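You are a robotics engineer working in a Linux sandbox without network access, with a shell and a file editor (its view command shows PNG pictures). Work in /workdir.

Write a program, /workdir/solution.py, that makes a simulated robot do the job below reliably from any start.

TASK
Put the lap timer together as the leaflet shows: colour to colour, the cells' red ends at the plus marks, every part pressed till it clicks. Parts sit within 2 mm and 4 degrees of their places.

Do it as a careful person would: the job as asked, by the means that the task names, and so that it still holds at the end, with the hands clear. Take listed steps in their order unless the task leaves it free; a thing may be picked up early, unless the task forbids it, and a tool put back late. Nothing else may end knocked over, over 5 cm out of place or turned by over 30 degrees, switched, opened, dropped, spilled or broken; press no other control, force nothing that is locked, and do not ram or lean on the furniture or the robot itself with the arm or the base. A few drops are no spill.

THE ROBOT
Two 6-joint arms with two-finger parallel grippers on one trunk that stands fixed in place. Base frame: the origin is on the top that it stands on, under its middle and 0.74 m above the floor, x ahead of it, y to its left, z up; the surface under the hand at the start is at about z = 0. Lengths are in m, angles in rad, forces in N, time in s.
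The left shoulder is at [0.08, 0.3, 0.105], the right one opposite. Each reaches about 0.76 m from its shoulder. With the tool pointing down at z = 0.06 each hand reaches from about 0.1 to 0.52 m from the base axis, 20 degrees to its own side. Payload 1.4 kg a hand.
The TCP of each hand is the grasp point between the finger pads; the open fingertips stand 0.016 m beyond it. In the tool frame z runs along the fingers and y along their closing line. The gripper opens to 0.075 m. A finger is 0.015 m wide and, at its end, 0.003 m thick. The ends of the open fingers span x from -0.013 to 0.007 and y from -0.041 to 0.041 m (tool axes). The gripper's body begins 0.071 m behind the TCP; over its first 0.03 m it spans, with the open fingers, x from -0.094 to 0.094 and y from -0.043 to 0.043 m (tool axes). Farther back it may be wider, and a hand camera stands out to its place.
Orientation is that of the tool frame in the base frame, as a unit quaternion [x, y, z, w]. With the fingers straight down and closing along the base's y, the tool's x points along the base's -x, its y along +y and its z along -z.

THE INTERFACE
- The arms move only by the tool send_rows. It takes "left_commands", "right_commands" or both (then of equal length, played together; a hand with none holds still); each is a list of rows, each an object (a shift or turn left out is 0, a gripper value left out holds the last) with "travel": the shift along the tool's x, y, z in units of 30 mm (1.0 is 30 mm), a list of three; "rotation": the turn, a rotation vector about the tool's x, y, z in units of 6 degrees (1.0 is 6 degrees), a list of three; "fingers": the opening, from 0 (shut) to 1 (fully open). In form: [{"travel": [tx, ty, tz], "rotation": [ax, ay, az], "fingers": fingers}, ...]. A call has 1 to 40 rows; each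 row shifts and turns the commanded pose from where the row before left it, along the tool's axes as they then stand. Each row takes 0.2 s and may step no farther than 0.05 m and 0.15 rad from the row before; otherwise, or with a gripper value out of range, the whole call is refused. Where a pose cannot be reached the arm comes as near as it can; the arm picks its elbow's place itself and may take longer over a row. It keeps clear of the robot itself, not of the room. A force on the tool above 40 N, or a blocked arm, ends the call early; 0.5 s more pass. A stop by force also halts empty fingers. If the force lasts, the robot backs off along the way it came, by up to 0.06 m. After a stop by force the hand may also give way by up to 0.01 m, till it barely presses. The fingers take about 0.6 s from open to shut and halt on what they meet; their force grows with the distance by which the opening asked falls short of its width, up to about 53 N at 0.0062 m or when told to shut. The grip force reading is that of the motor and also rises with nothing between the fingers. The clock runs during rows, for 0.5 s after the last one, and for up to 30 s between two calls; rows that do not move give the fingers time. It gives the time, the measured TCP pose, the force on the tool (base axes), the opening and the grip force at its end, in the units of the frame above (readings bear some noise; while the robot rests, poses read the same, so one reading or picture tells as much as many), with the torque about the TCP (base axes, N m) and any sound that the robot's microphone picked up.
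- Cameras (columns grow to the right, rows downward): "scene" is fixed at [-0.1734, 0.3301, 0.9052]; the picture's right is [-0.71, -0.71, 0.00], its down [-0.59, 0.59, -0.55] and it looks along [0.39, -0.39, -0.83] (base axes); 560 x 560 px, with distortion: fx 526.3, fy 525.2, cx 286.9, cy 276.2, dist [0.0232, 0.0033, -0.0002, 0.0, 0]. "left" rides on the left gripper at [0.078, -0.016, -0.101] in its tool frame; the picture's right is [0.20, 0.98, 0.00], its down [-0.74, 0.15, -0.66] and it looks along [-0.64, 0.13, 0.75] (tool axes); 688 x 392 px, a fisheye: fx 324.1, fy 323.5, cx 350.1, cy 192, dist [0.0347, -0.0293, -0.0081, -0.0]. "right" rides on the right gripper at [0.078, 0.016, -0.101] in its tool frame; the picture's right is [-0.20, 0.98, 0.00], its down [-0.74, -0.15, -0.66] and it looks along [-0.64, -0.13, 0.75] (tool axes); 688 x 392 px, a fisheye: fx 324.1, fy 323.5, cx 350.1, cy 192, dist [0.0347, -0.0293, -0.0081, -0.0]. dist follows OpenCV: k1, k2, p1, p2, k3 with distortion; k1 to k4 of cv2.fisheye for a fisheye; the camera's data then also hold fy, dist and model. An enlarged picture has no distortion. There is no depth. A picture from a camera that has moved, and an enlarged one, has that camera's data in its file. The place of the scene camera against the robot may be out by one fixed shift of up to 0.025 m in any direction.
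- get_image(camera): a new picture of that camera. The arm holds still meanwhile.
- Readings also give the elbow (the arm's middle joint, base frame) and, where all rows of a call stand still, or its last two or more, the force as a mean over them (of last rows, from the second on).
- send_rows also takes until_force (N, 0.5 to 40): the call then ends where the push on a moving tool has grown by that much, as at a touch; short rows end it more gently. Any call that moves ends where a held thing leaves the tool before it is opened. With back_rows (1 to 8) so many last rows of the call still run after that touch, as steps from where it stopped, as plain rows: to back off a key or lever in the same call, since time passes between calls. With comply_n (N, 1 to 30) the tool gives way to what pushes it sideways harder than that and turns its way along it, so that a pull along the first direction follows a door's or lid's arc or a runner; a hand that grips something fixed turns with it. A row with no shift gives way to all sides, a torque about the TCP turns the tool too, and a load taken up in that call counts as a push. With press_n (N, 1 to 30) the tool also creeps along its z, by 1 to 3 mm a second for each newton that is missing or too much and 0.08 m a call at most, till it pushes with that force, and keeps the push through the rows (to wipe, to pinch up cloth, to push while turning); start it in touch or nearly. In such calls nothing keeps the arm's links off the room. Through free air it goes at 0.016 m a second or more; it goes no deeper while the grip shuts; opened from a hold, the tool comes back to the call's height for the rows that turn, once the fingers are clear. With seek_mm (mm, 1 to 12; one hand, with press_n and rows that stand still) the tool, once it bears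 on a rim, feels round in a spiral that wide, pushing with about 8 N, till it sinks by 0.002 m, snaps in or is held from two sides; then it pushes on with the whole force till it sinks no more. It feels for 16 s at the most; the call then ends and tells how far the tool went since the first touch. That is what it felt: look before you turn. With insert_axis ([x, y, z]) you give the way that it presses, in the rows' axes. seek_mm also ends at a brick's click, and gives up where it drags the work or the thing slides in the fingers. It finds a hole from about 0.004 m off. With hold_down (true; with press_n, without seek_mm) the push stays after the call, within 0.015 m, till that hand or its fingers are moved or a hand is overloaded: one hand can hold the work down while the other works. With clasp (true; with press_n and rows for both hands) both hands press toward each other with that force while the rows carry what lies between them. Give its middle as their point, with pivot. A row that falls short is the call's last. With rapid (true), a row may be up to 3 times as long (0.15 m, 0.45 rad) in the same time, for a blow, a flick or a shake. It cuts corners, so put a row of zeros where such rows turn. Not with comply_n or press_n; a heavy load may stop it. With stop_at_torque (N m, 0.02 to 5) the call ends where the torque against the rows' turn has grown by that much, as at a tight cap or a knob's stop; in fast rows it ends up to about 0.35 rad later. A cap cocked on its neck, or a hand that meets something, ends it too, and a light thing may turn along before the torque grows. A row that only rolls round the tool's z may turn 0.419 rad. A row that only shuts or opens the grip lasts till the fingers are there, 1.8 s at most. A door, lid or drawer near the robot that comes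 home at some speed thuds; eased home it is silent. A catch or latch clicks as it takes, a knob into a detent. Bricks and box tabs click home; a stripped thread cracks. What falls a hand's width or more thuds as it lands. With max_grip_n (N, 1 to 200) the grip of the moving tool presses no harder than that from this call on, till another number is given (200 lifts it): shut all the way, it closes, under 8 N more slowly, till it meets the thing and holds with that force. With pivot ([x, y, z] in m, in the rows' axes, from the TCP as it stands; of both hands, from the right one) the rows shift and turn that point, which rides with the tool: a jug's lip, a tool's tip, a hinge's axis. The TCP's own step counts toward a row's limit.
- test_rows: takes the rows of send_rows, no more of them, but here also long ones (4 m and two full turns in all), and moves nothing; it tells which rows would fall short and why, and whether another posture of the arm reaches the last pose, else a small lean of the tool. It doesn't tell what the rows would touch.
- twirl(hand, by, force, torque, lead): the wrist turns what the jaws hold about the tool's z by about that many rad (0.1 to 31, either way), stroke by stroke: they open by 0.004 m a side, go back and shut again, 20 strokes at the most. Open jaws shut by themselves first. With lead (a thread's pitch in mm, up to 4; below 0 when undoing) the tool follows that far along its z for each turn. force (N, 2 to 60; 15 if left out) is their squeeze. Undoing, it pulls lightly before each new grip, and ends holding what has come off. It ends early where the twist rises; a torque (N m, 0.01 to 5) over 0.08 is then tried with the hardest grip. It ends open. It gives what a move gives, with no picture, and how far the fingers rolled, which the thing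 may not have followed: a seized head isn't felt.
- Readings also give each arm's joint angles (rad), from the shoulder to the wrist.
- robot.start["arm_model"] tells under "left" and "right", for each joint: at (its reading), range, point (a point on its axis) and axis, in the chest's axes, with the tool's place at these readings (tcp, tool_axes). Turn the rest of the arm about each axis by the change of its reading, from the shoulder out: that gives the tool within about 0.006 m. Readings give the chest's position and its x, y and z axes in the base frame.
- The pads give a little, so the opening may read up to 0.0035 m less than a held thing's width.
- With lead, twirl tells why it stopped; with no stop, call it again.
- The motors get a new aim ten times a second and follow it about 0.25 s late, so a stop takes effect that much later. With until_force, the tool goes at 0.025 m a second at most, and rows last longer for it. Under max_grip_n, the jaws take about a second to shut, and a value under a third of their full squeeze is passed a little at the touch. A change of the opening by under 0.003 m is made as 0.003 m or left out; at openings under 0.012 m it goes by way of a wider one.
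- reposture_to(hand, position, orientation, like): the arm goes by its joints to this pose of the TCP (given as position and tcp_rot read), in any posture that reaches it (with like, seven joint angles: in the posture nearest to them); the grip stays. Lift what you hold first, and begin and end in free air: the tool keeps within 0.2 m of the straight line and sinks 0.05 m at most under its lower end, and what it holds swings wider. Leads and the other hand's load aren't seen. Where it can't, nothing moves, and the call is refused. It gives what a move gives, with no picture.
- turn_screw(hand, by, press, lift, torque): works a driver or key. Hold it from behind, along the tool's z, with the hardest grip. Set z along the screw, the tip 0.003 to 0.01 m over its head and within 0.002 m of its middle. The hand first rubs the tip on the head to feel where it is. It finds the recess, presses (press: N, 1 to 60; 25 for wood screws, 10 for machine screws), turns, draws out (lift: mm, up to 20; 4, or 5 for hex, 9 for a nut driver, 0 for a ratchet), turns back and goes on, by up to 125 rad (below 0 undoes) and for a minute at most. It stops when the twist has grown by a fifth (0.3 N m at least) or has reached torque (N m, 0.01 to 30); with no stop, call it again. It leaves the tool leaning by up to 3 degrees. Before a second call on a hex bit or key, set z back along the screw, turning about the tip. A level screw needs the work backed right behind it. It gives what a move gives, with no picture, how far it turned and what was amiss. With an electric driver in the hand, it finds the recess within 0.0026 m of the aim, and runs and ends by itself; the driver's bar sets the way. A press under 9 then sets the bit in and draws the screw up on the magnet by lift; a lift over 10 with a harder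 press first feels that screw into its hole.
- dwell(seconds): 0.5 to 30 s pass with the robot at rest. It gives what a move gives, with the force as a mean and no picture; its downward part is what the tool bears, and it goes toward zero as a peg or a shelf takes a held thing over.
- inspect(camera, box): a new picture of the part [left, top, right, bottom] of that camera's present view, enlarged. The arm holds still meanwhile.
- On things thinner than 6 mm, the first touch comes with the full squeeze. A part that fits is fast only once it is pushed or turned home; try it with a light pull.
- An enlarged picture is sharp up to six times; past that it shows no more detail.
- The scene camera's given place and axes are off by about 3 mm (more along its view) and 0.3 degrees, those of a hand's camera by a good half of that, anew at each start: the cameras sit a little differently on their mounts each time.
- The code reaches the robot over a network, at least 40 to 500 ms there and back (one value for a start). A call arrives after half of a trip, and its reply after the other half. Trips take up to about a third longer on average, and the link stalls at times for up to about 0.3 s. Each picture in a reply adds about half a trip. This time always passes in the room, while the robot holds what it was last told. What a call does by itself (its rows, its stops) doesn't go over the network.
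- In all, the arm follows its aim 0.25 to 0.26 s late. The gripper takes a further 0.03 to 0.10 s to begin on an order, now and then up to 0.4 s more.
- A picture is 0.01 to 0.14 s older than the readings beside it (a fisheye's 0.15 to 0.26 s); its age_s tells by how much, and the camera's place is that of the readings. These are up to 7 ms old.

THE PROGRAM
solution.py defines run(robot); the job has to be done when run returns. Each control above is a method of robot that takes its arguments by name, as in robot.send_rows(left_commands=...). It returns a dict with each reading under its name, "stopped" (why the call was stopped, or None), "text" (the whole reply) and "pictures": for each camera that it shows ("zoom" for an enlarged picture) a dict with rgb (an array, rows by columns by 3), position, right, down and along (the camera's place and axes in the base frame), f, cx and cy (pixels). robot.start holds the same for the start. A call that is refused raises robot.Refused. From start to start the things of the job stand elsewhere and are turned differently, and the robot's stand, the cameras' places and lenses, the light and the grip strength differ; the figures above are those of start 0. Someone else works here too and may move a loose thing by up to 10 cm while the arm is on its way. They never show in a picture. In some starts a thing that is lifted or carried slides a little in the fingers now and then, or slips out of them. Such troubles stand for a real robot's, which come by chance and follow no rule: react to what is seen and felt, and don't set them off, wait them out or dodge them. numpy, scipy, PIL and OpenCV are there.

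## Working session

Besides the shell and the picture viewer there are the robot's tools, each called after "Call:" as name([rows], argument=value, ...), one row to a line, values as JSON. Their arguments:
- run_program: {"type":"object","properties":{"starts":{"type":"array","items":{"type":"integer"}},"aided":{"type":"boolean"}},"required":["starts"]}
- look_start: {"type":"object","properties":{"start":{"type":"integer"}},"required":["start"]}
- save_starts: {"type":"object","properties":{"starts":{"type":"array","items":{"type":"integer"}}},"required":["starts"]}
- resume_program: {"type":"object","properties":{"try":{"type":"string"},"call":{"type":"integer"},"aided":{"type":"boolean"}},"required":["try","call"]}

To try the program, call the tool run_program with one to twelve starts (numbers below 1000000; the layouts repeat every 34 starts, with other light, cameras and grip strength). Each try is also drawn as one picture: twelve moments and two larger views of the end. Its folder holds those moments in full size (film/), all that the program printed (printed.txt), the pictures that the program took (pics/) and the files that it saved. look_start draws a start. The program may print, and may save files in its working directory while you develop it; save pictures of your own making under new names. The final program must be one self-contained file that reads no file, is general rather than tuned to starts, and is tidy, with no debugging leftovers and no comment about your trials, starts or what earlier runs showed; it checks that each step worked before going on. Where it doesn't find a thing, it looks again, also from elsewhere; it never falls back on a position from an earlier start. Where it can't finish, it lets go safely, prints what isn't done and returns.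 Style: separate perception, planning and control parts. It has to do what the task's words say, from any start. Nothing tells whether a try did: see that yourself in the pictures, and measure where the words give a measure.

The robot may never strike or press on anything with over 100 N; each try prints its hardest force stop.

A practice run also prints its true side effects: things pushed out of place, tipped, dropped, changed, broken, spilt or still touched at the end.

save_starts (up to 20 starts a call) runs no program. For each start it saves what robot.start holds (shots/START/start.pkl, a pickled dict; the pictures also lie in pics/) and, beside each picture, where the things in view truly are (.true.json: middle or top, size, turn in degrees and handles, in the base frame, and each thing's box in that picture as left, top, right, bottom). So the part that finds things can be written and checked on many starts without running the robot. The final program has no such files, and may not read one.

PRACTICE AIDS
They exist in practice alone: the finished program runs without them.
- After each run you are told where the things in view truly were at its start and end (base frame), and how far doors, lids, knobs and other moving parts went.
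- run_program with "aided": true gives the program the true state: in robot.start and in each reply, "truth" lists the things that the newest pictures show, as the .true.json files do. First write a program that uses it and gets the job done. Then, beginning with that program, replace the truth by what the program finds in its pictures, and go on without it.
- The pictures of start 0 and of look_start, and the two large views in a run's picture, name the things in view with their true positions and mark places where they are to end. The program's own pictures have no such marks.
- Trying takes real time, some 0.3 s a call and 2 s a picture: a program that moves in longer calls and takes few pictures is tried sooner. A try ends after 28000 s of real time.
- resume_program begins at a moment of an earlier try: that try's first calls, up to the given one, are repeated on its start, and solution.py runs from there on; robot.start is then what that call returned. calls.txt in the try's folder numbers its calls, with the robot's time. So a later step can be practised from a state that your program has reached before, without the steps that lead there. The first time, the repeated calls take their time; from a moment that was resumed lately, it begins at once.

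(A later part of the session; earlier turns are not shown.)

View /workdir/runs/003_start1/pics/000_scene.png

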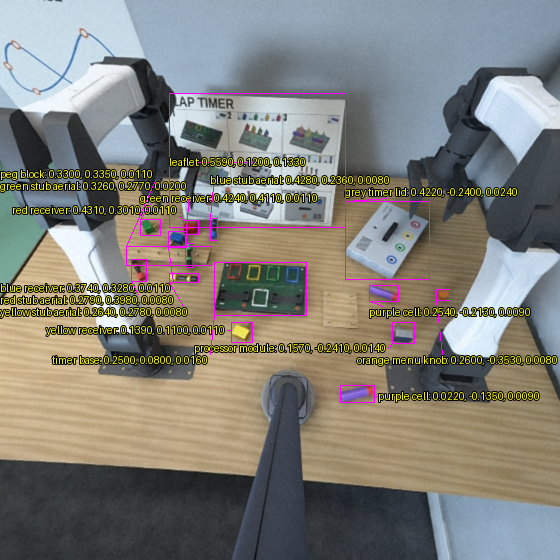

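```bash
cd /workdir; cat > tru.py <<'E'
import json,glob,numpy as np
def truth(s):
    T={}
    for c in ['scene','left','right']:
        for t in json.load(open(f'shots/{s}/pics/000_{c}.true.json'))['things']:
            T[(t['name'],tuple(t['centre']))]=t
    return list(T.values())
if __name__=='__main__':
    from collections import defaultdict
    D=defaultdict(list)
    for s in range(40):
        T=truth(s)
        print(s,len(T),json.load(open(f'shots/{s}/pics/000_scene.json'))['position'])
        for t in T: D[t['name']].append((s,t))
    for n in sorted(D):
        print(n)
        for s,t in D[n]: print('  ',s,t['centre'],t['size'],t['yaw'],t['tilt'],t['foot_top_z'],{k:v for k,v in t.items() if k not in('name','centre','size','yaw','tilt','foot_top_z','box')} or '')
E
python3 tru.py > tru.txt; head -40 tru.txt; grep -A40 -E "^(timer base|grey timer lid|orange menu|processor)" tru.txt | cut -c1-110
```

```text
0 16 [-0.1734, 0.3301, 0.9052]
1 16 [-0.0786, 0.0058, 0.6092]
2 15 [-0.8573, 1.2729, 0.4466]
3 16 [-0.3436, 0.5646, 1.1305]
4 16 [-0.2749, 0.9858, 1.0312]
5 16 [-0.186, 0.3934, 0.9627]
6 16 [-0.1757, -0.4335, 0.9067]
7 16 [-0.0782, 0.698, 0.8545]
8 16 [-0.1074, 0.5823, 0.7562]
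9 16 [-0.0832, 0.0065, 0.6051]
10 16 [-0.3507, 1.0734, 1.1706]
11 16 [-0.1746, 0.365, 0.9526]
12 16 [-0.3445, 0.6973, 1.0542]
13 16 [-0.0665, 0.6319, 0.9067]
14 16 [-0.4045, 0.9662, 1.4264]
15 16 [-0.2411, 0.9265, 0.473]
16 15 [0.0645, 0.7938, 0.9278]
17 16 [-0.2808, 0.9719, 1.1685]
18 16 [-1.3143, 1.617, 0.7763]
19 16 [-0.0394, 0.0614, 1.1342]
20 16 [-0.0928, -0.0607, 1.0867]
21 16 [-0.3961, 1.1013, 1.214]
22 16 [0.0603, -0.1215, 1.0989]
23 16 [-0.0118, -0.4319, 0.9127]
24 16 [-0.4325, 1.2863, 1.1843]
25 16 [0.0171, 0.4104, 1.0969]
26 16 [-0.0465, -0.1495, 1.0939]
27 15 [-0.2672, 1.5519, 0.8302]
28 16 [-0.3726, 0.4819, 0.706]
29 16 [-0.082, 0.2411, 1.1675]
30 16 [-0.1266, -0.3599, 0.8779]
31 16 [-0.005, -0.1841, 1.0993]
32 16 [-0.2295, 0.8906, 1.1328]
33 16 [-0.2909, 0.531, 0.6626]
34 16 [-0.0809, 0.3383, 0.9451]
35 16 [-0.0395, 0.5497, 0.9359]
36 16 [-0.0675, -0.4484, 0.8785]
37 16 [-0.3477, 0.4972, 1.1743]
38 16 [-0.3598, 0.9175, 1.046]
39 16 [-0.0406, -0.2676, 1.1916]
grey timer lid
   0 [0.361, -0.532, 0.024] [0.21, 0.132, 0.048] 25.0 0 [0.0, 0.048] 
   1 [0.422, -0.24, 0.024] [0.21, 0.132, 0.048] 147.0 0 [0.0, 0.048] 
   2 [0.427, -0.233, 0.024] [0.21, 0.132, 0.048] -92.0 0 [0.0, 0.048] 
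   3 [0.47, -0.467, 0.024] [0.21, 0.132, 0.048] 169.0 0 [0.0, 0.048] 
   4 [0.445, -0.147, 0.024] [0.21, 0.132, 0.048] 5.0 0 [0.0, 0.048] 
   5 [0.511, -0.513, 0.024] [0.21, 0.132, 0.048] -59.0 0 [0.0, 0.048] 
   6 [0.401, -0.326, 0.024] [0.21, 0.132, 0.048] -167.0 0 [0.0, 0.048] 
   7 [0.443, -0.242, 0.024] [0.21, 0.132, 0.048] -16.0 0 [0.0, 0.048] 
   8 [0.411, -0.442, 0.024] [0.21, 0.132, 0.048] -89.0 0 [0.0, 0.048] 
   9 [0.403, -0.225, 0.024] [0.21, 0.132, 0.048] -90.0 0 [0.0, 0.048] 
   10 [0.505, -0.482, 0.024] [0.21, 0.132, 0.048] 177.0 0 [0.0, 0.048] 
   11 [0.415, -0.441, 0.024] [0.21, 0.132, 0.048] -50.0 0 [0.0, 0.048] 
   12 [0.489, -0.419, 0.024] [0.21, 0.132, 0.048] 57.0 0 [0.0, 0.048] 
   13 [0.481, -0.157, 0.024] [0.21, 0.132, 0.048] 2.0 0 [0.0, 0.048] 
   14 [0.46, -0.509, 0.024] [0.21, 0.132, 0.048] 6.0 0 [0.0, 0.048] 
   15 [0.466, -0.149, 0.024] [0.21, 0.132, 0.048] 14.0 0 [0.0, 0.048] 
   16 [0.535, -0.19, 0.024] [0.21, 0.132, 0.048] -103.0 0 [0.0, 0.048] 
   17 [0.478, -0.211, 0.024] [0.21, 0.132, 0.048] -130.0 0 [0.0, 0.048] 
   18 [0.335, -0.29, 0.024] [0.21, 0.132, 0.048] 118.0 0 [0.0, 0.048] 
   19 [0.459, -0.32, 0.024] [0.21, 0.132, 0.048] 33.0 0 [0.0, 0.048] 
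   20 [0.427, -0.33, 0.024] [0.21, 0.132, 0.048] 22.0 0 [0.0, 0.048] 
   21 [0.396, -0.307, 0.024] [0.21, 0.132, 0.048] -85.0 0 [0.0, 0.048] 
   22 [0.286, -0.503, 0.024] [0.21, 0.132, 0.048] -82.0 0 [0.0, 0.048] 
   23 [0.428, -0.215, 0.024] [0.21, 0.132, 0.048] -91.0 0 [0.0, 0.048] 
   24 [0.394, -0.258, 0.024] [0.21, 0.132, 0.048] 64.0 0 [0.0, 0.048] 
   25 [0.406, -0.135, 0.024] [0.21, 0.132, 0.048] -95.0 0 [0.0, 0.048] 
   26 [0.372, -0.271, 0.024] [0.21, 0.132, 0.048] 113.0 0 [0.0, 0.048] 
   27 [0.562, -0.277, 0.024] [0.21, 0.132, 0.048] 43.0 0 [0.0, 0.048] 
   28 [0.442, -0.41, 0.024] [0.21, 0.132, 0.048] 106.0 0 [0.0, 0.048] 
   29 [0.46, -0.32, 0.024] [0.21, 0.132, 0.048] -123.0 0 [0.0, 0.048] 
   30 [0.408, -0.184, 0.024] [0.21, 0.132, 0.048] 92.0 0 [0.0, 0.048] 
   31 [0.468, -0.339, 0.024] [0.21, 0.132, 0.048] 41.0 0 [0.0, 0.048] 
   32 [0.457, -0.14, 0.024] [0.21, 0.132, 0.048] 169.0 0 [0.0, 0.048] 
   33 [0.465, -0.531, 0.024] [0.21, 0.132, 0.048] 98.0 0 [0.0, 0.048] 
   34 [0.361, -0.532, 0.024] [0.21, 0.132, 0.048] 25.0 0 [0.0, 0.048] 
   35 [0.422, -0.24, 0.024] [0.21, 0.132, 0.048] 147.0 0 [0.0, 0.048] 
   36 [0.427, -0.233, 0.024] [0.21, 0.132, 0.048] -92.0 0 [0.0, 0.048] 
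   37 [0.47, -0.467, 0.024] [0.21, 0.132, 0.048] 169.0 0 [0.0, 0.048] 
   38 [0.445, -0.147, 0.024] [0.21, 0.132, 0.048] 5.0 0 [0.0, 0.048] 
   39 [0.511, -0.513, 0.024] [0.21, 0.132, 0.048] -59.0 0 [0.0, 0.048] 
--
orange menu knob
   0 [0.117, -0.149, 0.008] [0.022, 0.022, 0.016] 117.0 0 [0.0, 0.016] 
   1 [0.26, -0.353, 0.008] [0.022, 0.022, 0.016] -137.0 0 [0.0, 0.016] 
   2 [0.318, -0.363, 0.008] [0.022, 0.022, 0.016] -16.0 0 [0.0, 0.016] 
   3 [0.423, -0.23, 0.008] [0.022, 0.022, 0.016] -57.0 0 [0.0, 0.016] 
   4 [0.276, -0.29, 0.008] [0.022, 0.022, 0.016] -178.0 0 [0.0, 0.016] 
   5 [0.191, -0.617, 0.008] [0.022, 0.022, 0.016] 30.0 0 [0.0, 0.016] 
   6 [0.373, -0.189, 0.008] [0.022, 0.022, 0.016] -166.0 0 [0.0, 0.016] 
   7 [0.236, -0.301, 0.008] [0.022, 0.022, 0.016] -40.0 0 [0.0, 0.016] 
   8 [0.23, -0.458, 0.008] [0.022, 0.022, 0.016] 100.0 0 [0.0, 0.016] 
   9 [0.436, -0.395, 0.008] [0.022, 0.022, 0.016] 155.0 0 [0.0, 0.016] 
   11 [0.195, -0.542, 0.008] [0.022, 0.022, 0.016] -44.0 0 [0.0, 0.016] 
   12 [0.257, -0.341, 0.008] [0.022, 0.022, 0.016] -70.0 0 [0.0, 0.016] 
   13 [0.252, -0.25, 0.008] [0.022, 0.022, 0.016] -71.0 0 [0.0, 0.016] 
   14 [0.185, -0.473, 0.008] [0.022, 0.022, 0.016] 112.0 0 [0.0, 0.016] 
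   15 [0.255, -0.189, 0.008] [0.022, 0.022, 0.016] 135.0 0 [0.0, 0.016] 
   16 [0.378, -0.018, 0.008] [0.022, 0.022, 0.016] 102.0 0 [0.0, 0.016] 
   17 [0.463, 0.09, 0.008] [0.022, 0.022, 0.016] 175.0 0 [0.0, 0.016] 
   19 [0.294, -0.26, 0.008] [0.022, 0.022, 0.016] -14.0 0 [0.0, 0.016] 
   20 [0.078, -0.159, 0.008] [0.022, 0.022, 0.016] -154.0 0 [0.0, 0.016] 
   21 [0.287, -0.42, 0.008] [0.022, 0.022, 0.016] 20.0 0 [0.0, 0.016] 
   22 [0.177, -0.151, 0.008] [0.022, 0.022, 0.016] -174.0 0 [0.0, 0.016] 
   23 [0.256, -0.358, 0.008] [0.022, 0.022, 0.016] -116.0 0 [0.0, 0.016] 
   24 [0.073, -0.129, 0.008] [0.022, 0.022, 0.016] 68.0 0 [0.0, 0.016] 
   25 [0.428, -0.283, 0.008] [0.022, 0.022, 0.016] 17.0 0 [0.0, 0.016] 
   26 [0.219, -0.228, 0.008] [0.022, 0.022, 0.016] -164.0 0 [0.0, 0.016] 
   28 [0.198, -0.154, 0.008] [0.022, 0.022, 0.016] -65.0 0 [0.0, 0.016] 
   29 [0.297, -0.375, 0.008] [0.022, 0.022, 0.016] -149.0 0 [0.0, 0.016] 
   30 [0.058, -0.113, 0.008] [0.022, 0.022, 0.016] 80.0 0 [0.0, 0.016] 
   31 [0.198, -0.105, 0.008] [0.022, 0.022, 0.016] 135.0 0 [0.0, 0.016] 
   32 [0.22, -0.121, 0.008] [0.022, 0.022, 0.016] -83.0 0 [0.0, 0.016] 
   33 [0.246, -0.466, 0.008] [0.022, 0.022, 0.016] -96.0 0 [0.0, 0.016] 
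   34 [0.117, -0.149, 0.008] [0.022, 0.022, 0.016] 117.0 0 [0.0, 0.016] 
   35 [0.26, -0.353, 0.008] [0.022, 0.022, 0.016] -137.0 0 [0.0, 0.016] 
   36 [0.318, -0.363, 0.008] [0.022, 0.022, 0.016] -16.0 0 [0.0, 0.016] 
   37 [0.423, -0.23, 0.008] [0.022, 0.022, 0.016] -57.0 0 [0.0, 0.016] 
   38 [0.276, -0.29, 0.008] [0.022, 0.022, 0.016] -178.0 0 [0.0, 0.016] 
   39 [0.191, -0.617, 0.008] [0.022, 0.022, 0.016] 30.0 0 [0.0, 0.016] 
peg block
   0 [0.384, 0.101, 0.011] [0.21, 0.04, 0.022] -84.0 0 [0.0, 0.022] 
   1 [0.33, 0.335, 0.011] [0.21, 0.04, 0.022] -90.0 0 [0.0, 0.022] 
--
processor module
   0 [0.189, -0.567, 0.014] [0.028, 0.036, 0.04] 135.0 90 [0.0, 0.028] 
   1 [0.157, -0.241, 0.014] [0.028, 0.036, 0.04] -2.0 90 [0.0, 0.028] 
   2 [0.233, -0.272, 0.014] [0.028, 0.036, 0.04] 122.0 90 [0.0, 0.028] 
   3 [0.277, -0.55, 0.014] [0.028, 0.036, 0.04] -178.0 90 [0.0, 0.028] 
   4 [0.08, -0.163, 0.014] [0.028, 0.036, 0.04] -128.0 90 [0.0, 0.028] 
   5 [0.447, -0.247, 0.014] [0.028, 0.036, 0.04] 56.0 90 [0.0, 0.028] 
   6 [0.176, -0.04, 0.014] [0.028, 0.036, 0.04] -120.0 90 [0.0, 0.028] 
   7 [0.199, -0.182, 0.014] [0.028, 0.036, 0.04] -76.0 90 [0.0, 0.028] 
   8 [0.165, -0.408, 0.014] [0.028, 0.036, 0.04] -34.0 90 [0.0, 0.028] 
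   9 [0.252, -0.277, 0.014] [0.028, 0.036, 0.04] 142.0 90 [0.0, 0.028] 
   10 [0.35, -0.568, 0.014] [0.028, 0.036, 0.04] -76.0 90 [0.0, 0.028] 
   11 [0.116, -0.168, 0.014] [0.028, 0.036, 0.04] -45.0 90 [0.0, 0.028] 
   12 [0.156, -0.018, 0.014] [0.028, 0.036, 0.04] 106.0 90 [0.0, 0.028] 
   13 [0.171, -0.155, 0.014] [0.028, 0.036, 0.04] 54.0 90 [0.0, 0.028] 
   14 [0.075, -0.468, 0.014] [0.028, 0.036, 0.04] 54.0 90 [0.0, 0.028] 
   16 [0.283, -0.243, 0.014] [0.028, 0.036, 0.04] -4.0 90 [0.0, 0.028] 
   17 [0.135, -0.189, 0.014] [0.028, 0.036, 0.04] 114.0 90 [0.0, 0.028] 
   18 [0.212, -0.127, 0.014] [0.028, 0.036, 0.04] 93.0 90 [0.0, 0.028] 
   19 [0.107, -0.138, 0.014] [0.028, 0.036, 0.04] 113.0 90 [0.0, 0.028] 
   20 [0.22, -0.428, 0.014] [0.028, 0.036, 0.04] -1.0 90 [0.0, 0.028] 
   21 [0.178, 0.001, 0.014] [0.028, 0.036, 0.04] 83.0 90 [0.0, 0.028] 
   22 [0.438, -0.309, 0.014] [0.028, 0.036, 0.04] 27.0 90 [0.0, 0.028] 
   23 [0.274, -0.187, 0.014] [0.028, 0.036, 0.04] 4.0 90 [0.0, 0.028] 
   24 [0.192, -0.247, 0.014] [0.028, 0.036, 0.04] -141.0 90 [0.0, 0.028] 
   25 [0.082, 0.105, 0.014] [0.028, 0.036, 0.04] -104.0 90 [0.0, 0.028] 
   26 [0.156, 0.064, 0.014] [0.028, 0.036, 0.04] -25.0 90 [0.0, 0.028] 
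   27 [0.39, -0.158, 0.014] [0.028, 0.036, 0.04] 56.0 90 [0.0, 0.028] 
   28 [0.305, -0.433, 0.014] [0.028, 0.036, 0.04] -3.0 90 [0.0, 0.028] 
   29 [0.42, -0.044, 0.014] [0.028, 0.036, 0.04] 22.0 90 [0.0, 0.028] 
   30 [0.246, -0.305, 0.014] [0.028, 0.036, 0.04] -100.0 90 [0.0, 0.028] 
   31 [0.461, -0.159, 0.014] [0.028, 0.036, 0.04] 10.0 90 [0.0, 0.028] 
   32 [0.198, -0.177, 0.014] [0.028, 0.036, 0.04] 143.0 90 [0.0, 0.028] 
   33 [0.47, -0.238, 0.014] [0.028, 0.036, 0.04] 147.0 90 [0.0, 0.028] 
   34 [0.189, -0.567, 0.014] [0.028, 0.036, 0.04] 135.0 90 [0.0, 0.028] 
   35 [0.157, -0.241, 0.014] [0.028, 0.036, 0.04] -2.0 90 [0.0, 0.028] 
   36 [0.233, -0.272, 0.014] [0.028, 0.036, 0.04] 122.0 90 [0.0, 0.028] 
   37 [0.277, -0.55, 0.014] [0.028, 0.036, 0.04] -178.0 90 [0.0, 0.028] 
   38 [0.08, -0.163, 0.014] [0.028, 0.036, 0.04] -128.0 90 [0.0, 0.028] 
   39 [0.447, -0.247, 0.014] [0.028, 0.036, 0.04] 56.0 90 [0.0, 0.028] 
purple cell
--
timer base
   0 [0.3, -0.17, 0.016] [0.21, 0.132, 0.031] -90.0 0 [0.0, 0.031] 
   1 [0.25, 0.08, 0.016] [0.21, 0.132, 0.031] -90.0 0 [0.0, 0.031] 
   2 [0.3, 0.03, 0.016] [0.21, 0.132, 0.031] -90.0 0 [0.0, 0.031] 
   3 [0.25, -0.17, 0.016] [0.21, 0.132, 0.031] -90.0 0 [0.0, 0.031] 
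   4 [0.3, 0.13, 0.016] [0.21, 0.132, 0.031] -90.0 0 [0.0, 0.031] 
   5 [0.3, -0.17, 0.016] [0.21, 0.132, 0.031] -90.0 0 [0.0, 0.031] 
   7 [0.3, 0.13, 0.016] [0.21, 0.132, 0.031] -90.0 0 [0.0, 0.031] 
   8 [0.3, -0.17, 0.016] [0.21, 0.132, 0.031] -90.0 0 [0.0, 0.031] 
   9 [0.3, 0.03, 0.016] [0.21, 0.132, 0.031] -90.0 0 [0.0, 0.031] 
   10 [0.25, -0.22, 0.016] [0.21, 0.132, 0.031] -90.0 0 [0.0, 0.031] 
   11 [0.25, -0.12, 0.016] [0.21, 0.132, 0.031] -90.0 0 [0.0, 0.031] 
   12 [0.3, -0.07, 0.016] [0.21, 0.132, 0.031] -90.0 0 [0.0, 0.031] 
   13 [0.3, 0.13, 0.016] [0.21, 0.132, 0.031] -90.0 0 [0.0, 0.031] 
   14 [0.3, -0.17, 0.016] [0.21, 0.132, 0.031] -90.0 0 [0.0, 0.031] 
   15 [0.3, 0.13, 0.016] [0.21, 0.132, 0.031] -90.0 0 [0.0, 0.031] 
   16 [0.3, 0.13, 0.016] [0.21, 0.132, 0.031] -90.0 0 [0.0, 0.031] 
   17 [0.3, 0.13, 0.016] [0.21, 0.132, 0.031] -90.0 0 [0.0, 0.031] 
   18 [0.3, 0.13, 0.016] [0.21, 0.132, 0.031] -90.0 0 [0.0, 0.031] 
   19 [0.3, 0.03, 0.016] [0.21, 0.132, 0.031] -90.0 0 [0.0, 0.031] 
   20 [0.3, 0.03, 0.016] [0.21, 0.132, 0.031] -90.0 0 [0.0, 0.031] 
   21 [0.3, -0.07, 0.016] [0.21, 0.132, 0.031] -90.0 0 [0.0, 0.031] 
   22 [0.3, -0.12, 0.016] [0.21, 0.132, 0.031] -90.0 0 [0.0, 0.031] 
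   23 [0.3, 0.03, 0.016] [0.21, 0.132, 0.031] -90.0 0 [0.0, 0.031] 
   24 [0.3, 0.13, 0.016] [0.21, 0.132, 0.031] -90.0 0 [0.0, 0.031] 
   25 [0.3, 0.13, 0.016] [0.21, 0.132, 0.031] -90.0 0 [0.0, 0.031] 
   27 [0.3, 0.03, 0.016] [0.21, 0.132, 0.031] -90.0 0 [0.0, 0.031] 
   28 [0.3, -0.07, 0.016] [0.21, 0.132, 0.031] -90.0 0 [0.0, 0.031] 
   29 [0.3, 0.03, 0.016] [0.21, 0.132, 0.031] -90.0 0 [0.0, 0.031] 
   30 [0.3, 0.13, 0.016] [0.21, 0.132, 0.031] -90.0 0 [0.0, 0.031] 
   32 [0.3, 0.13, 0.016] [0.21, 0.132, 0.031] -90.0 0 [0.0, 0.031] 
   33 [0.3, -0.17, 0.016] [0.21, 0.132, 0.031] -90.0 0 [0.0, 0.031] 
   34 [0.3, -0.17, 0.016] [0.21, 0.132, 0.031] -90.0 0 [0.0, 0.031] 
   35 [0.25, 0.08, 0.016] [0.21, 0.132, 0.031] -90.0 0 [0.0, 0.031] 
   36 [0.3, 0.03, 0.016] [0.21, 0.132, 0.031] -90.0 0 [0.0, 0.031] 
   37 [0.25, -0.17, 0.016] [0.21, 0.132, 0.031] -90.0 0 [0.0, 0.031] 
   38 [0.3, 0.13, 0.016] [0.21, 0.132, 0.031] -90.0 0 [0.0, 0.031] 
   39 [0.3, -0.17, 0.016] [0.21, 0.132, 0.031] -90.0 0 [0.0, 0.031] 
yellow receiver
   0 [0.422, -0.129, 0.011] [0.022, 0.034, 0.042] -66.0 90 [0.0, 0.022] 
   1 [0.139, 0.11, 0.011] [0.022, 0.034, 0.042] -30.0 90 [0.0, 0.022] 
```

```bash
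cd /workdir; cat > t2.py <<'E'
from tru import truth
import numpy as np,cv2
S=900
im=np.full((900,1500,3),255,np.uint8)
def P(x,y): return (int(750-y*1000),int(800-x*1000))
col={'red':(0,0,255),'yellow':(0,200,220),'green':(0,160,0),'blue':(255,0,0),'purple':(200,0,160),'processor':(90,90,90),'orange':(0,130,255),'grey':(0,0,0)}
tilts=[]
for s in range(34):
    for t in truth(s):
        n=t['name'];c=col.get(n.split()[0])
        x,y,z=t['centre']
        if 'aerial' in n and t['tilt']!=88 or 'receiver' in n and (t['tilt']!=90 or z!=0.011) or 'purple' in n and t['tilt']!=0: print(s,n,t['centre'],t['yaw'],t['tilt'])
        if c is None: continue
        if 'aerial' in n: cv2.drawMarker(im,P(x,y),c,cv2.MARKER_CROSS,12,2)
        elif 'lid' in n: cv2.drawMarker(im,P(x,y),c,cv2.MARKER_SQUARE,16,2)
        else: cv2.circle(im,P(x,y),5,c,-1)
for y in(.3,-.3): 
    cv2.circle(im,P(.06,y),40,(0,0,0),2)
    for r in (150,300,450): cv2.circle(im,P(.06,y),r,(200,200,200),1)
cv2.circle(im,P(0,0),45,(0,0,0),2)
cv2.imwrite('v/scatter.png',im)
E
python3 t2.py; grep -A34 -E "^(peg block|cell rest)" tru.txt | cut -c1-70 | head -50; grep -A12 leaflet tru.txt; grep -v "^ " tru.txt | tail -20
```

```text
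0 purple cell [0.228, -0.362, 0.013] -104.0 5
0 green stub aerial [0.436, 0.071, 0.014] -43.0 77
1 green stub aerial [0.326, 0.277, 0.02] -88.0 87
2 purple cell [0.167, -0.088, 0.013] -88.0 5
2 red stub aerial [0.341, 0.18, 0.014] -85.0 100
3 purple cell [0.262, -0.39, 0.013] -110.0 5
4 yellow stub aerial [0.341, 0.353, 0.016] 166.0 74
5 purple cell [0.196, -0.383, 0.009] -154.0 2
6 purple cell [0.291, -0.144, 0.013] -74.0 5
6 yellow stub aerial [0.416, 0.148, 0.016] -18.0 102
7 purple cell [0.147, -0.018, 0.013] -118.0 5
8 purple cell [0.294, -0.433, 0.009] -108.0 11
9 purple cell [0.166, -0.053, 0.013] -79.0 5
10 red stub aerial [0.372, 0.076, 0.015] -62.0 100
12 purple cell [0.296, -0.256, 0.013] -77.0 5
13 purple cell [0.301, -0.144, 0.011] -111.0 4
13 yellow stub aerial [0.472, 0.384, 0.008] 156.0 87
14 purple cell [0.158, -0.337, 0.013] -110.0 5
14 green stub aerial [0.416, 0.088, 0.016] 7.0 74
15 purple cell [0.268, -0.153, 0.009] -35.0 83
17 purple cell [0.165, 0.031, 0.013] -95.0 5
17 yellow stub aerial [0.367, 0.241, 0.008] 78.0 87
18 purple cell [0.318, -0.083, 0.013] 23.0 11
19 yellow stub aerial [0.449, 0.324, 0.008] -166.0 87
20 purple cell [0.086, -0.058, 0.009] -66.0 121
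21 purple cell [0.239, -0.266, 0.013] 180.0 146
23 purple cell [0.179, -0.157, 0.013] -80.0 1
23 green stub aerial [0.433, 0.161, 0.008] 135.0 87
25 purple cell [0.278, -0.048, 0.013] -84.0 5
26 purple cell [0.126, -0.171, 0.013] -169.0 11
26 purple cell [0.172, -0.036, 0.009] -21.0 144
26 blue stub aerial [0.406, 0.426, 0.008] 89.0 87
27 purple cell [0.327, -0.124, 0.009] 131.0 120
27 blue stub aerial [0.341, 0.402, 0.016] 54.0 74
29 purple cell [0.182, -0.127, 0.013] -83.0 5
29 green stub aerial [0.292, 0.208, 0.008] -177.0 87
30 purple cell [0.171, -0.068, 0.009] -51.0 179
31 purple cell [0.253, -0.197, 0.013] 86.0 79
32 purple cell [0.293, -0.048, 0.013] -104.0 5
32 blue stub aerial [0.334, 0.355, 0.016] -114.0 102
cell rest
   0 [0.203, -0.356, 0.004] [0.08, 0.092, 0.008] -104.0 0 [0.0, 0.008]
   2 [0.142, -0.089, 0.004] [0.08, 0.092, 0.008] -88.0 0 [0.0, 0.008] 
   3 [0.238, -0.382, 0.004] [0.08, 0.092, 0.008] -110.0 0 [0.0, 0.008]
   5 [0.289, -0.409, 0.004] [0.08, 0.092, 0.008] -94.0 0 [0.0, 0.008] 
   6 [0.267, -0.151, 0.004] [0.08, 0.092, 0.008] -74.0 0 [0.0, 0.008] 
   8 [0.257, -0.36, 0.004] [0.08, 0.092, 0.008] -90.0 0 [0.0, 0.008] 
   10 [0.207, -0.41, 0.004] [0.08, 0.092, 0.008] -90.0 0 [0.0, 0.008] 
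   11 [0.207, -0.31, 0.004] [0.08, 0.092, 0.008] -90.0 0 [0.0, 0.008] 
   12 [0.272, -0.261, 0.004] [0.08, 0.092, 0.008] -77.0 0 [0.0, 0.008]
   14 [0.183, -0.346, 0.004] [0.08, 0.092, 0.008] -110.0 0 [0.0, 0.008
   15 [0.27, -0.053, 0.004] [0.08, 0.092, 0.008] -101.0 0 [0.0, 0.008]
   16 [0.257, -0.06, 0.004] [0.08, 0.092, 0.008] -90.0 0 [0.0, 0.008] 
   18 [0.348, -0.085, 0.004] [0.08, 0.092, 0.008] -80.0 0 [0.0, 0.008]
   19 [0.257, -0.16, 0.004] [0.08, 0.092, 0.008] -90.0 0 [0.0, 0.008] 
   21 [0.26, -0.259, 0.004] [0.08, 0.092, 0.008] -91.0 0 [0.0, 0.008] 
   22 [0.257, -0.31, 0.004] [0.08, 0.092, 0.008] -90.0 0 [0.0, 0.008] 
   23 [0.162, -0.15, 0.004] [0.08, 0.092, 0.008] -126.0 0 [0.0, 0.008]
   24 [0.257, -0.06, 0.004] [0.08, 0.092, 0.008] -90.0 0 [0.0, 0.008] 
   26 [0.168, -0.15, 0.004] [0.08, 0.092, 0.008] -81.0 0 [0.0, 0.008] 
   27 [0.271, -0.194, 0.004] [0.08, 0.092, 0.008] -126.0 0 [0.0, 0.008
   28 [0.257, -0.26, 0.004] [0.08, 0.092, 0.008] -90.0 0 [0.0, 0.008] 
   30 [0.259, -0.074, 0.004] [0.08, 0.092, 0.008] -99.0 0 [0.0, 0.008]
   31 [0.257, -0.21, 0.004] [0.08, 0.092, 0.008] -94.0 0 [0.0, 0.008] 
   33 [0.257, -0.36, 0.004] [0.08, 0.092, 0.008] -90.0 0 [0.0, 0.008] 
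   34 [0.203, -0.356, 0.004] [0.08, 0.092, 0.008] -104.0 0 [0.0, 0.008
   37 [0.238, -0.382, 0.004] [0.08, 0.092, 0.008] -110.0 0 [0.0, 0.008
   39 [0.289, -0.409, 0.004] [0.08, 0.092, 0.008] -94.0 0 [0.0, 0.008]
green receiver
   0 [0.554, 0.158, 0.011] [0.022, 0.034, 0.042] -6.0 90 [0.0, 0.022] 
   1 [0.424, 0.411, 0.011] [0.022, 0.034, 0.042] -63.0 90 [0.0, 0.022]
   2 [0.473, 0.271, 0.011] [0.022, 0.034, 0.042] 121.0 90 [0.0, 0.022]
   3 [0.404, 0.038, 0.011] [0.022, 0.034, 0.042] -46.0 90 [0.0, 0.022]
   4 [0.452, 0.315, 0.011] [0.022, 0.034, 0.042] -46.0 90 [0.0, 0.022]
   5 [0.443, 0.046, 0.011] [0.022, 0.034, 0.042] 9.0 90 [0.0, 0.022] 
--
peg block
   0 [0.384, 0.101, 0.011] [0.21, 0.04, 0.022] -84.0 0 [0.0, 0.022] 
   1 [0.33, 0.335, 0.011] [0.21, 0.04, 0.022] -90.0 0 [0.0, 0.022] 
   2 [0.376, 0.281, 0.011] [0.21, 0.04, 0.022] -87.0 0 [0.0, 0.022] 
   4 [0.38, 0.385, 0.011] [0.21, 0.04, 0.022] -90.0 0 [0.0, 0.022] 
   5 [0.38, 0.082, 0.011] [0.21, 0.04, 0.022] -90.0 0 [0.0, 0.022] 
   6 [0.38, 0.262, 0.011] [0.21, 0.04, 0.022] -83.0 0 [0.0, 0.022] 
   7 [0.38, 0.385, 0.011] [0.21, 0.04, 0.022] -90.0 0 [0.0, 0.022] 
   8 [0.38, 0.085, 0.011] [0.21, 0.04, 0.022] -90.0 0 [0.0, 0.022] 
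   9 [0.38, 0.285, 0.011] [0.21, 0.04, 0.022] -90.0 0 [0.0, 0.022] 
   10 [0.33, 0.035, 0.011] [0.21, 0.04, 0.022] -90.0 0 [0.0, 0.022] 
   11 [0.33, 0.135, 0.011] [0.21, 0.04, 0.022] -90.0 0 [0.0, 0.022] 
   12 [0.384, 0.197, 0.011] [0.21, 0.04, 0.022] -88.0 0 [0.0, 0.022] 
   13 [0.42, 0.367, 0.011] [0.21, 0.04, 0.022] -68.0 0 [0.0, 0.022] 
leaflet
   1 [0.559, 0.12, 0.133] [0.42, 0.193, 0.265] -90.0 0 [0.0, 0.265] 
   2 [0.609, 0.07, 0.133] [0.42, 0.193, 0.265] -90.0 0 [0.0, 0.265] 
   3 [0.561, -0.134, 0.133] [0.42, 0.193, 0.265] -90.0 0 [0.0, 0.265] 
   4 [0.609, 0.17, 0.133] [0.42, 0.193, 0.265] -90.0 0 [0.0, 0.265] 
   6 [0.609, 0.07, 0.133] [0.42, 0.193, 0.265] -90.0 0 [0.0, 0.265] 
   7 [0.609, 0.147, 0.133] [0.42, 0.193, 0.265] -90.0 0 [0.0, 0.265] 
   9 [0.601, 0.099, 0.133] [0.42, 0.193, 0.265] -95.0 0 [0.0, 0.265] 
   10 [0.563, -0.135, 0.133] [0.42, 0.193, 0.265] -91.0 0 [0.0, 0.265] 
   11 [0.564, -0.081, 0.133] [0.42, 0.193, 0.265] -92.0 0 [0.0, 0.265] 
   13 [0.607, 0.189, 0.133] [0.42, 0.193, 0.265] -91.0 0 [0.0, 0.265] 
   15 [0.609, 0.17, 0.133] [0.42, 0.193, 0.265] -90.0 0 [0.0, 0.265] 
   17 [0.609, 0.17, 0.133] [0.42, 0.193, 0.265] -90.0 0 [0.0, 0.265] 
36 16 [-0.0675, -0.4484, 0.8785]
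37 16 [-0.3477, 0.4972, 1.1743]
38 16 [-0.3598, 0.9175, 1.046]
39 16 [-0.0406, -0.2676, 1.1916]
blue receiver
blue stub aerial
cell rest
green receiver
green stub aerial
grey timer lid
leaflet
orange menu knob
peg block
processor module
purple cell
red receiver
red stub aerial
timer base
yellow receiver
yellow stub aerial
```

View /workdir/v/scatter.png

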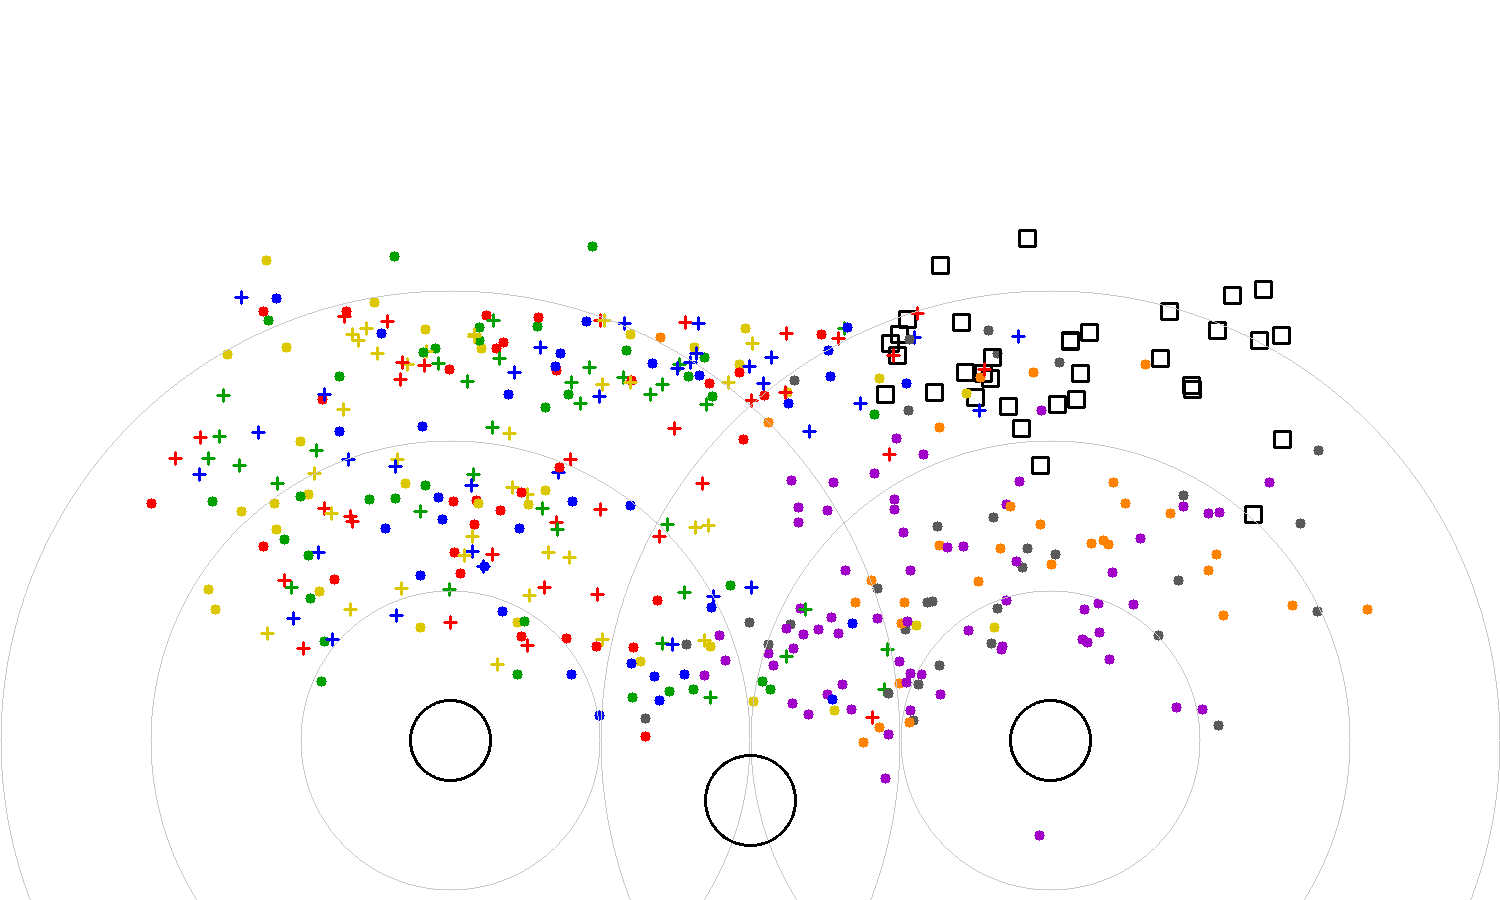

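```bash
cd /workdir; cat > solution.py <<'E'
import time, numpy as np, cv2, pickle
def run(robot):
    print([k for k in dir(robot) if not k.startswith('_')])
    print(robot.start.get('truth'))
    for name,box in [('leaf1',[185,50,285,150]),('leaf2',[280,55,380,155]),('leaf3',[190,115,290,215]),('leaf4',[270,115,370,215]),('base',[240,215,340,315]),('lid',[345,170,445,270]),('parts',[125,195,245,315]),('parts2',[300,255,440,345])]:
        t=time.time()
        r=robot.inspect(camera='scene',box=box)
        print(name,time.time()-t,r['text'],{k:(v.shape if k=='rgb' else v) for k,v in r['pictures']['zoom'].items()}, list(r.keys()))
    t=time.time()
    r=robot.send_rows(left_commands=[{'travel':[0,0,-1]}]*3)
    print(time.time()-t,r['text'],list(r['pictures']), list(r.keys()))
    r=robot.test_rows(left_commands=[{'travel':[-10,0,0]}])
    print(r)
    r=robot.get_image(camera='left')
    print(r['text'],list(r['pictures']))
    r=robot.dwell(seconds=0.5)
    print(r['text'],list(r['pictures']))
E
```

```text
(no output)
```

Call:
run_program(starts=[9], aided=true)

```text
start 9: the program ran to its end; ended at 4 s after 12 calls; force stops 0; side effects: none; picture: runs/004_start9/film.png
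truly, at the start (base frame, m): red receiver middle [0.428, 0.011, 0.011], turned -83.0 degrees; yellow receiver middle [0.209, 0.431, 0.011], turned 2.0 degrees; green receiver middle [0.302, 0.355, 0.011], turned -138.0 degrees; blue receiver middle [0.272, 0.231, 0.011], turned -121.0 degrees; purple cell middle [0.17, -0.218, 0.009], turned -17.0 degrees; purple cell middle [0.166, -0.053, 0.013], turned -79.0 degrees; processor module middle [0.252, -0.277, 0.014], turned 142.0 degrees; grey timer lid middle [0.403, -0.225, 0.024], turned -90.0 degrees; red stub aerial middle [0.292, 0.426, 0.008], turned -162.0 degrees; yellow stub aerial middle [0.327, 0.436, 0.008], turned -162.0 degrees; green stub aerial middle [0.157, 0.088, 0.008], turned -95.0 degrees; blue stub aerial middle [0.368, 0.492, 0.008], turned -69.0 degrees; orange menu knob middle [0.436, -0.395, 0.008], turned 155.0 degrees; peg block middle [0.38, 0.285, 0.011], turned -90.0 degrees; leaflet middle [0.601, 0.099, 0.133], turned -95.0 degrees; timer base middle [0.3, 0.03, 0.016], turned -90.0 degrees
truly, at the end (base frame, m): red receiver middle [0.428, 0.011, 0.011], turned -83.0 degrees; yellow receiver middle [0.209, 0.431, 0.011], turned 2.0 degrees; green receiver middle [0.302, 0.355, 0.011], turned -138.0 degrees; blue receiver middle [0.272, 0.231, 0.011], turned -121.0 degrees; purple cell middle [0.17, -0.218, 0.009], turned -17.0 degrees; purple cell middle [0.166, -0.053, 0.013], turned -79.0 degrees; processor module middle [0.252, -0.277, 0.014], turned 142.0 degrees; grey timer lid middle [0.403, -0.225, 0.024], turned -90.0 degrees; red stub aerial middle [0.292, 0.426, 0.008], turned -162.0 degrees; yellow stub aerial middle [0.327, 0.436, 0.008], turned -162.0 degrees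; green stub aerial middle [0.157, 0.088, 0.008], turned -95.0 degrees; blue stub aerial middle [0.368, 0.492, 0.008], turned -69.0 degrees; orange menu knob middle [0.436, -0.395, 0.008], turned 155.0 degrees; peg block middle [0.38, 0.285, 0.011], turned -90.0 degrees; leaflet middle [0.601, 0.099, 0.133], turned -95.0 degrees; timer base middle [0.3, 0.03, 0.016], turned -90.0 degrees
'foot_top_z': [0.0, 0.018]}, {'name': 'purple cell', 'centre': [0.166, -0.053, 0.013], 'size': [0.065, 0.018, 0.018], 'yaw': -79.0, 'tilt': 5, 'foot_top_z': [0.003, 0.023]}, {'name': 'processor module', 'centre': [0.252, -0.277, 0.014], 'size': [0.028, 0.036, 0.04], 'yaw': 142.0, 'tilt': 90, 'foot_top_z': [0.0, 0.028]}, {'name': 'grey timer lid', 'centre': [0.403, -0.225, 0.024], 'size': [0.21, 0.132, 0.048], 'yaw': -90.0, 'tilt': 0, 'foot_top_z': [0.0, 0.048]}, {'name': 'red stub aerial', 'centre': [0.292, 0.426, 0.008], 'size': [0.018, 0.018, 0.066], 'yaw': -162.0, 'tilt': 88, 'foot_top_z': [-0.004, 0.02]}, {'name': 'yellow stub aerial', 'centre': [0.327, 0.436, 0.008], 'size': [0.018, 0.018, 0.066], 'yaw': -162.0, 'tilt': 88, 'foot_top_z': [-0.004, 0.02]}, {'name': 'green stub aerial', 'centre': [0.157, 0.088, 0.008], 'size': [0.018, 0.018, 0.066], 'yaw': -95.0, 'tilt': 88, 'foot_top_z': [-0.004, 0.02]}, {'name': 'blue stub aerial', 'centre': [0.368, 0.492, 0.008], 'size': [0.018, 0.018, 0.066], 'yaw': -69.0, 'tilt': 88, 'foot_top_z': [-0.002, 0.019]}, {'name': 'orange menu knob', 'centre': [0.436, -0.395, 0.008], 'size': [0.022, 0.022, 0.016], 'yaw': 155.0, 'tilt': 0, 'foot_top_z': [0.0, 0.016]}, {'name': 'peg block', 'centre': [0.38, 0.285, 0.011], 'size': [0.21, 0.04, 0.022], 'yaw': -90.0, 'tilt': 0, 'foot_top_z': [0.0, 0.022]}, {'name': 'leaflet', 'centre': [0.601, 0.099, 0.133],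 'size': [0.42, 0.193, 0.265], 'yaw': -95.0, 'tilt': 0, 'foot_top_z': [0.0, 0.265]}, {'name': 'timer base', 'centre': [0.3, 0.03, 0.016], 'size': [0.21, 0.132, 0.031], 'yaw': -90.0, 'tilt': 0, 'foot_top_z': [0.0, 0.031]}], 'pictures': {}}
taken ['left']
time_s: 4.1
left_position: [0.3962, 0.298, 0.1538]
left_tcp_rot: [-0.001, 1.0, -0.002, 0.0]
left_ft_force: [0.5, 0.1, -0.1]
left_mean force: [-0.07, -0.26, -0.45]
left_wrist_torque: [-0.01, 0.05, 0.02]
left_gripper_width: 0.075
left_gripper_force: 0.0
left_joint angles: [0.003, 0.443, 0.0, 1.168, 1.531, 1.567, 0.005]
left_elbow: [0.1929, 0.299, 0.3441]
right_position: [0.3981, -0.2981, 0.131]
right_tcp_rot: [0.0, 1.0, 0.0, 0.002]
right_ft_force: [-0.6, 0.2, 0.5]
right_mean force: [0.27, 0.01, 0.03]
right_wrist_torque: [0.01, 0.03, 0.0]
right_gripper_width: 0.075
right_gripper_force: 0.1
right_joint angles: [0.005, 0.433, 0.0, 1.272, 1.435, 1.571, 0.005]
right_elbow: [0.1909, -0.299, 0.345]
chest position: [-0.0001, -0.0, 0.1051]
chest axes: [[1.0, 0.0, 0.0], [0.0, 1.0, 0.0], [0.0, 0.0, 1.0]]
head pan, tilt: [0.086, 1.072] []
```

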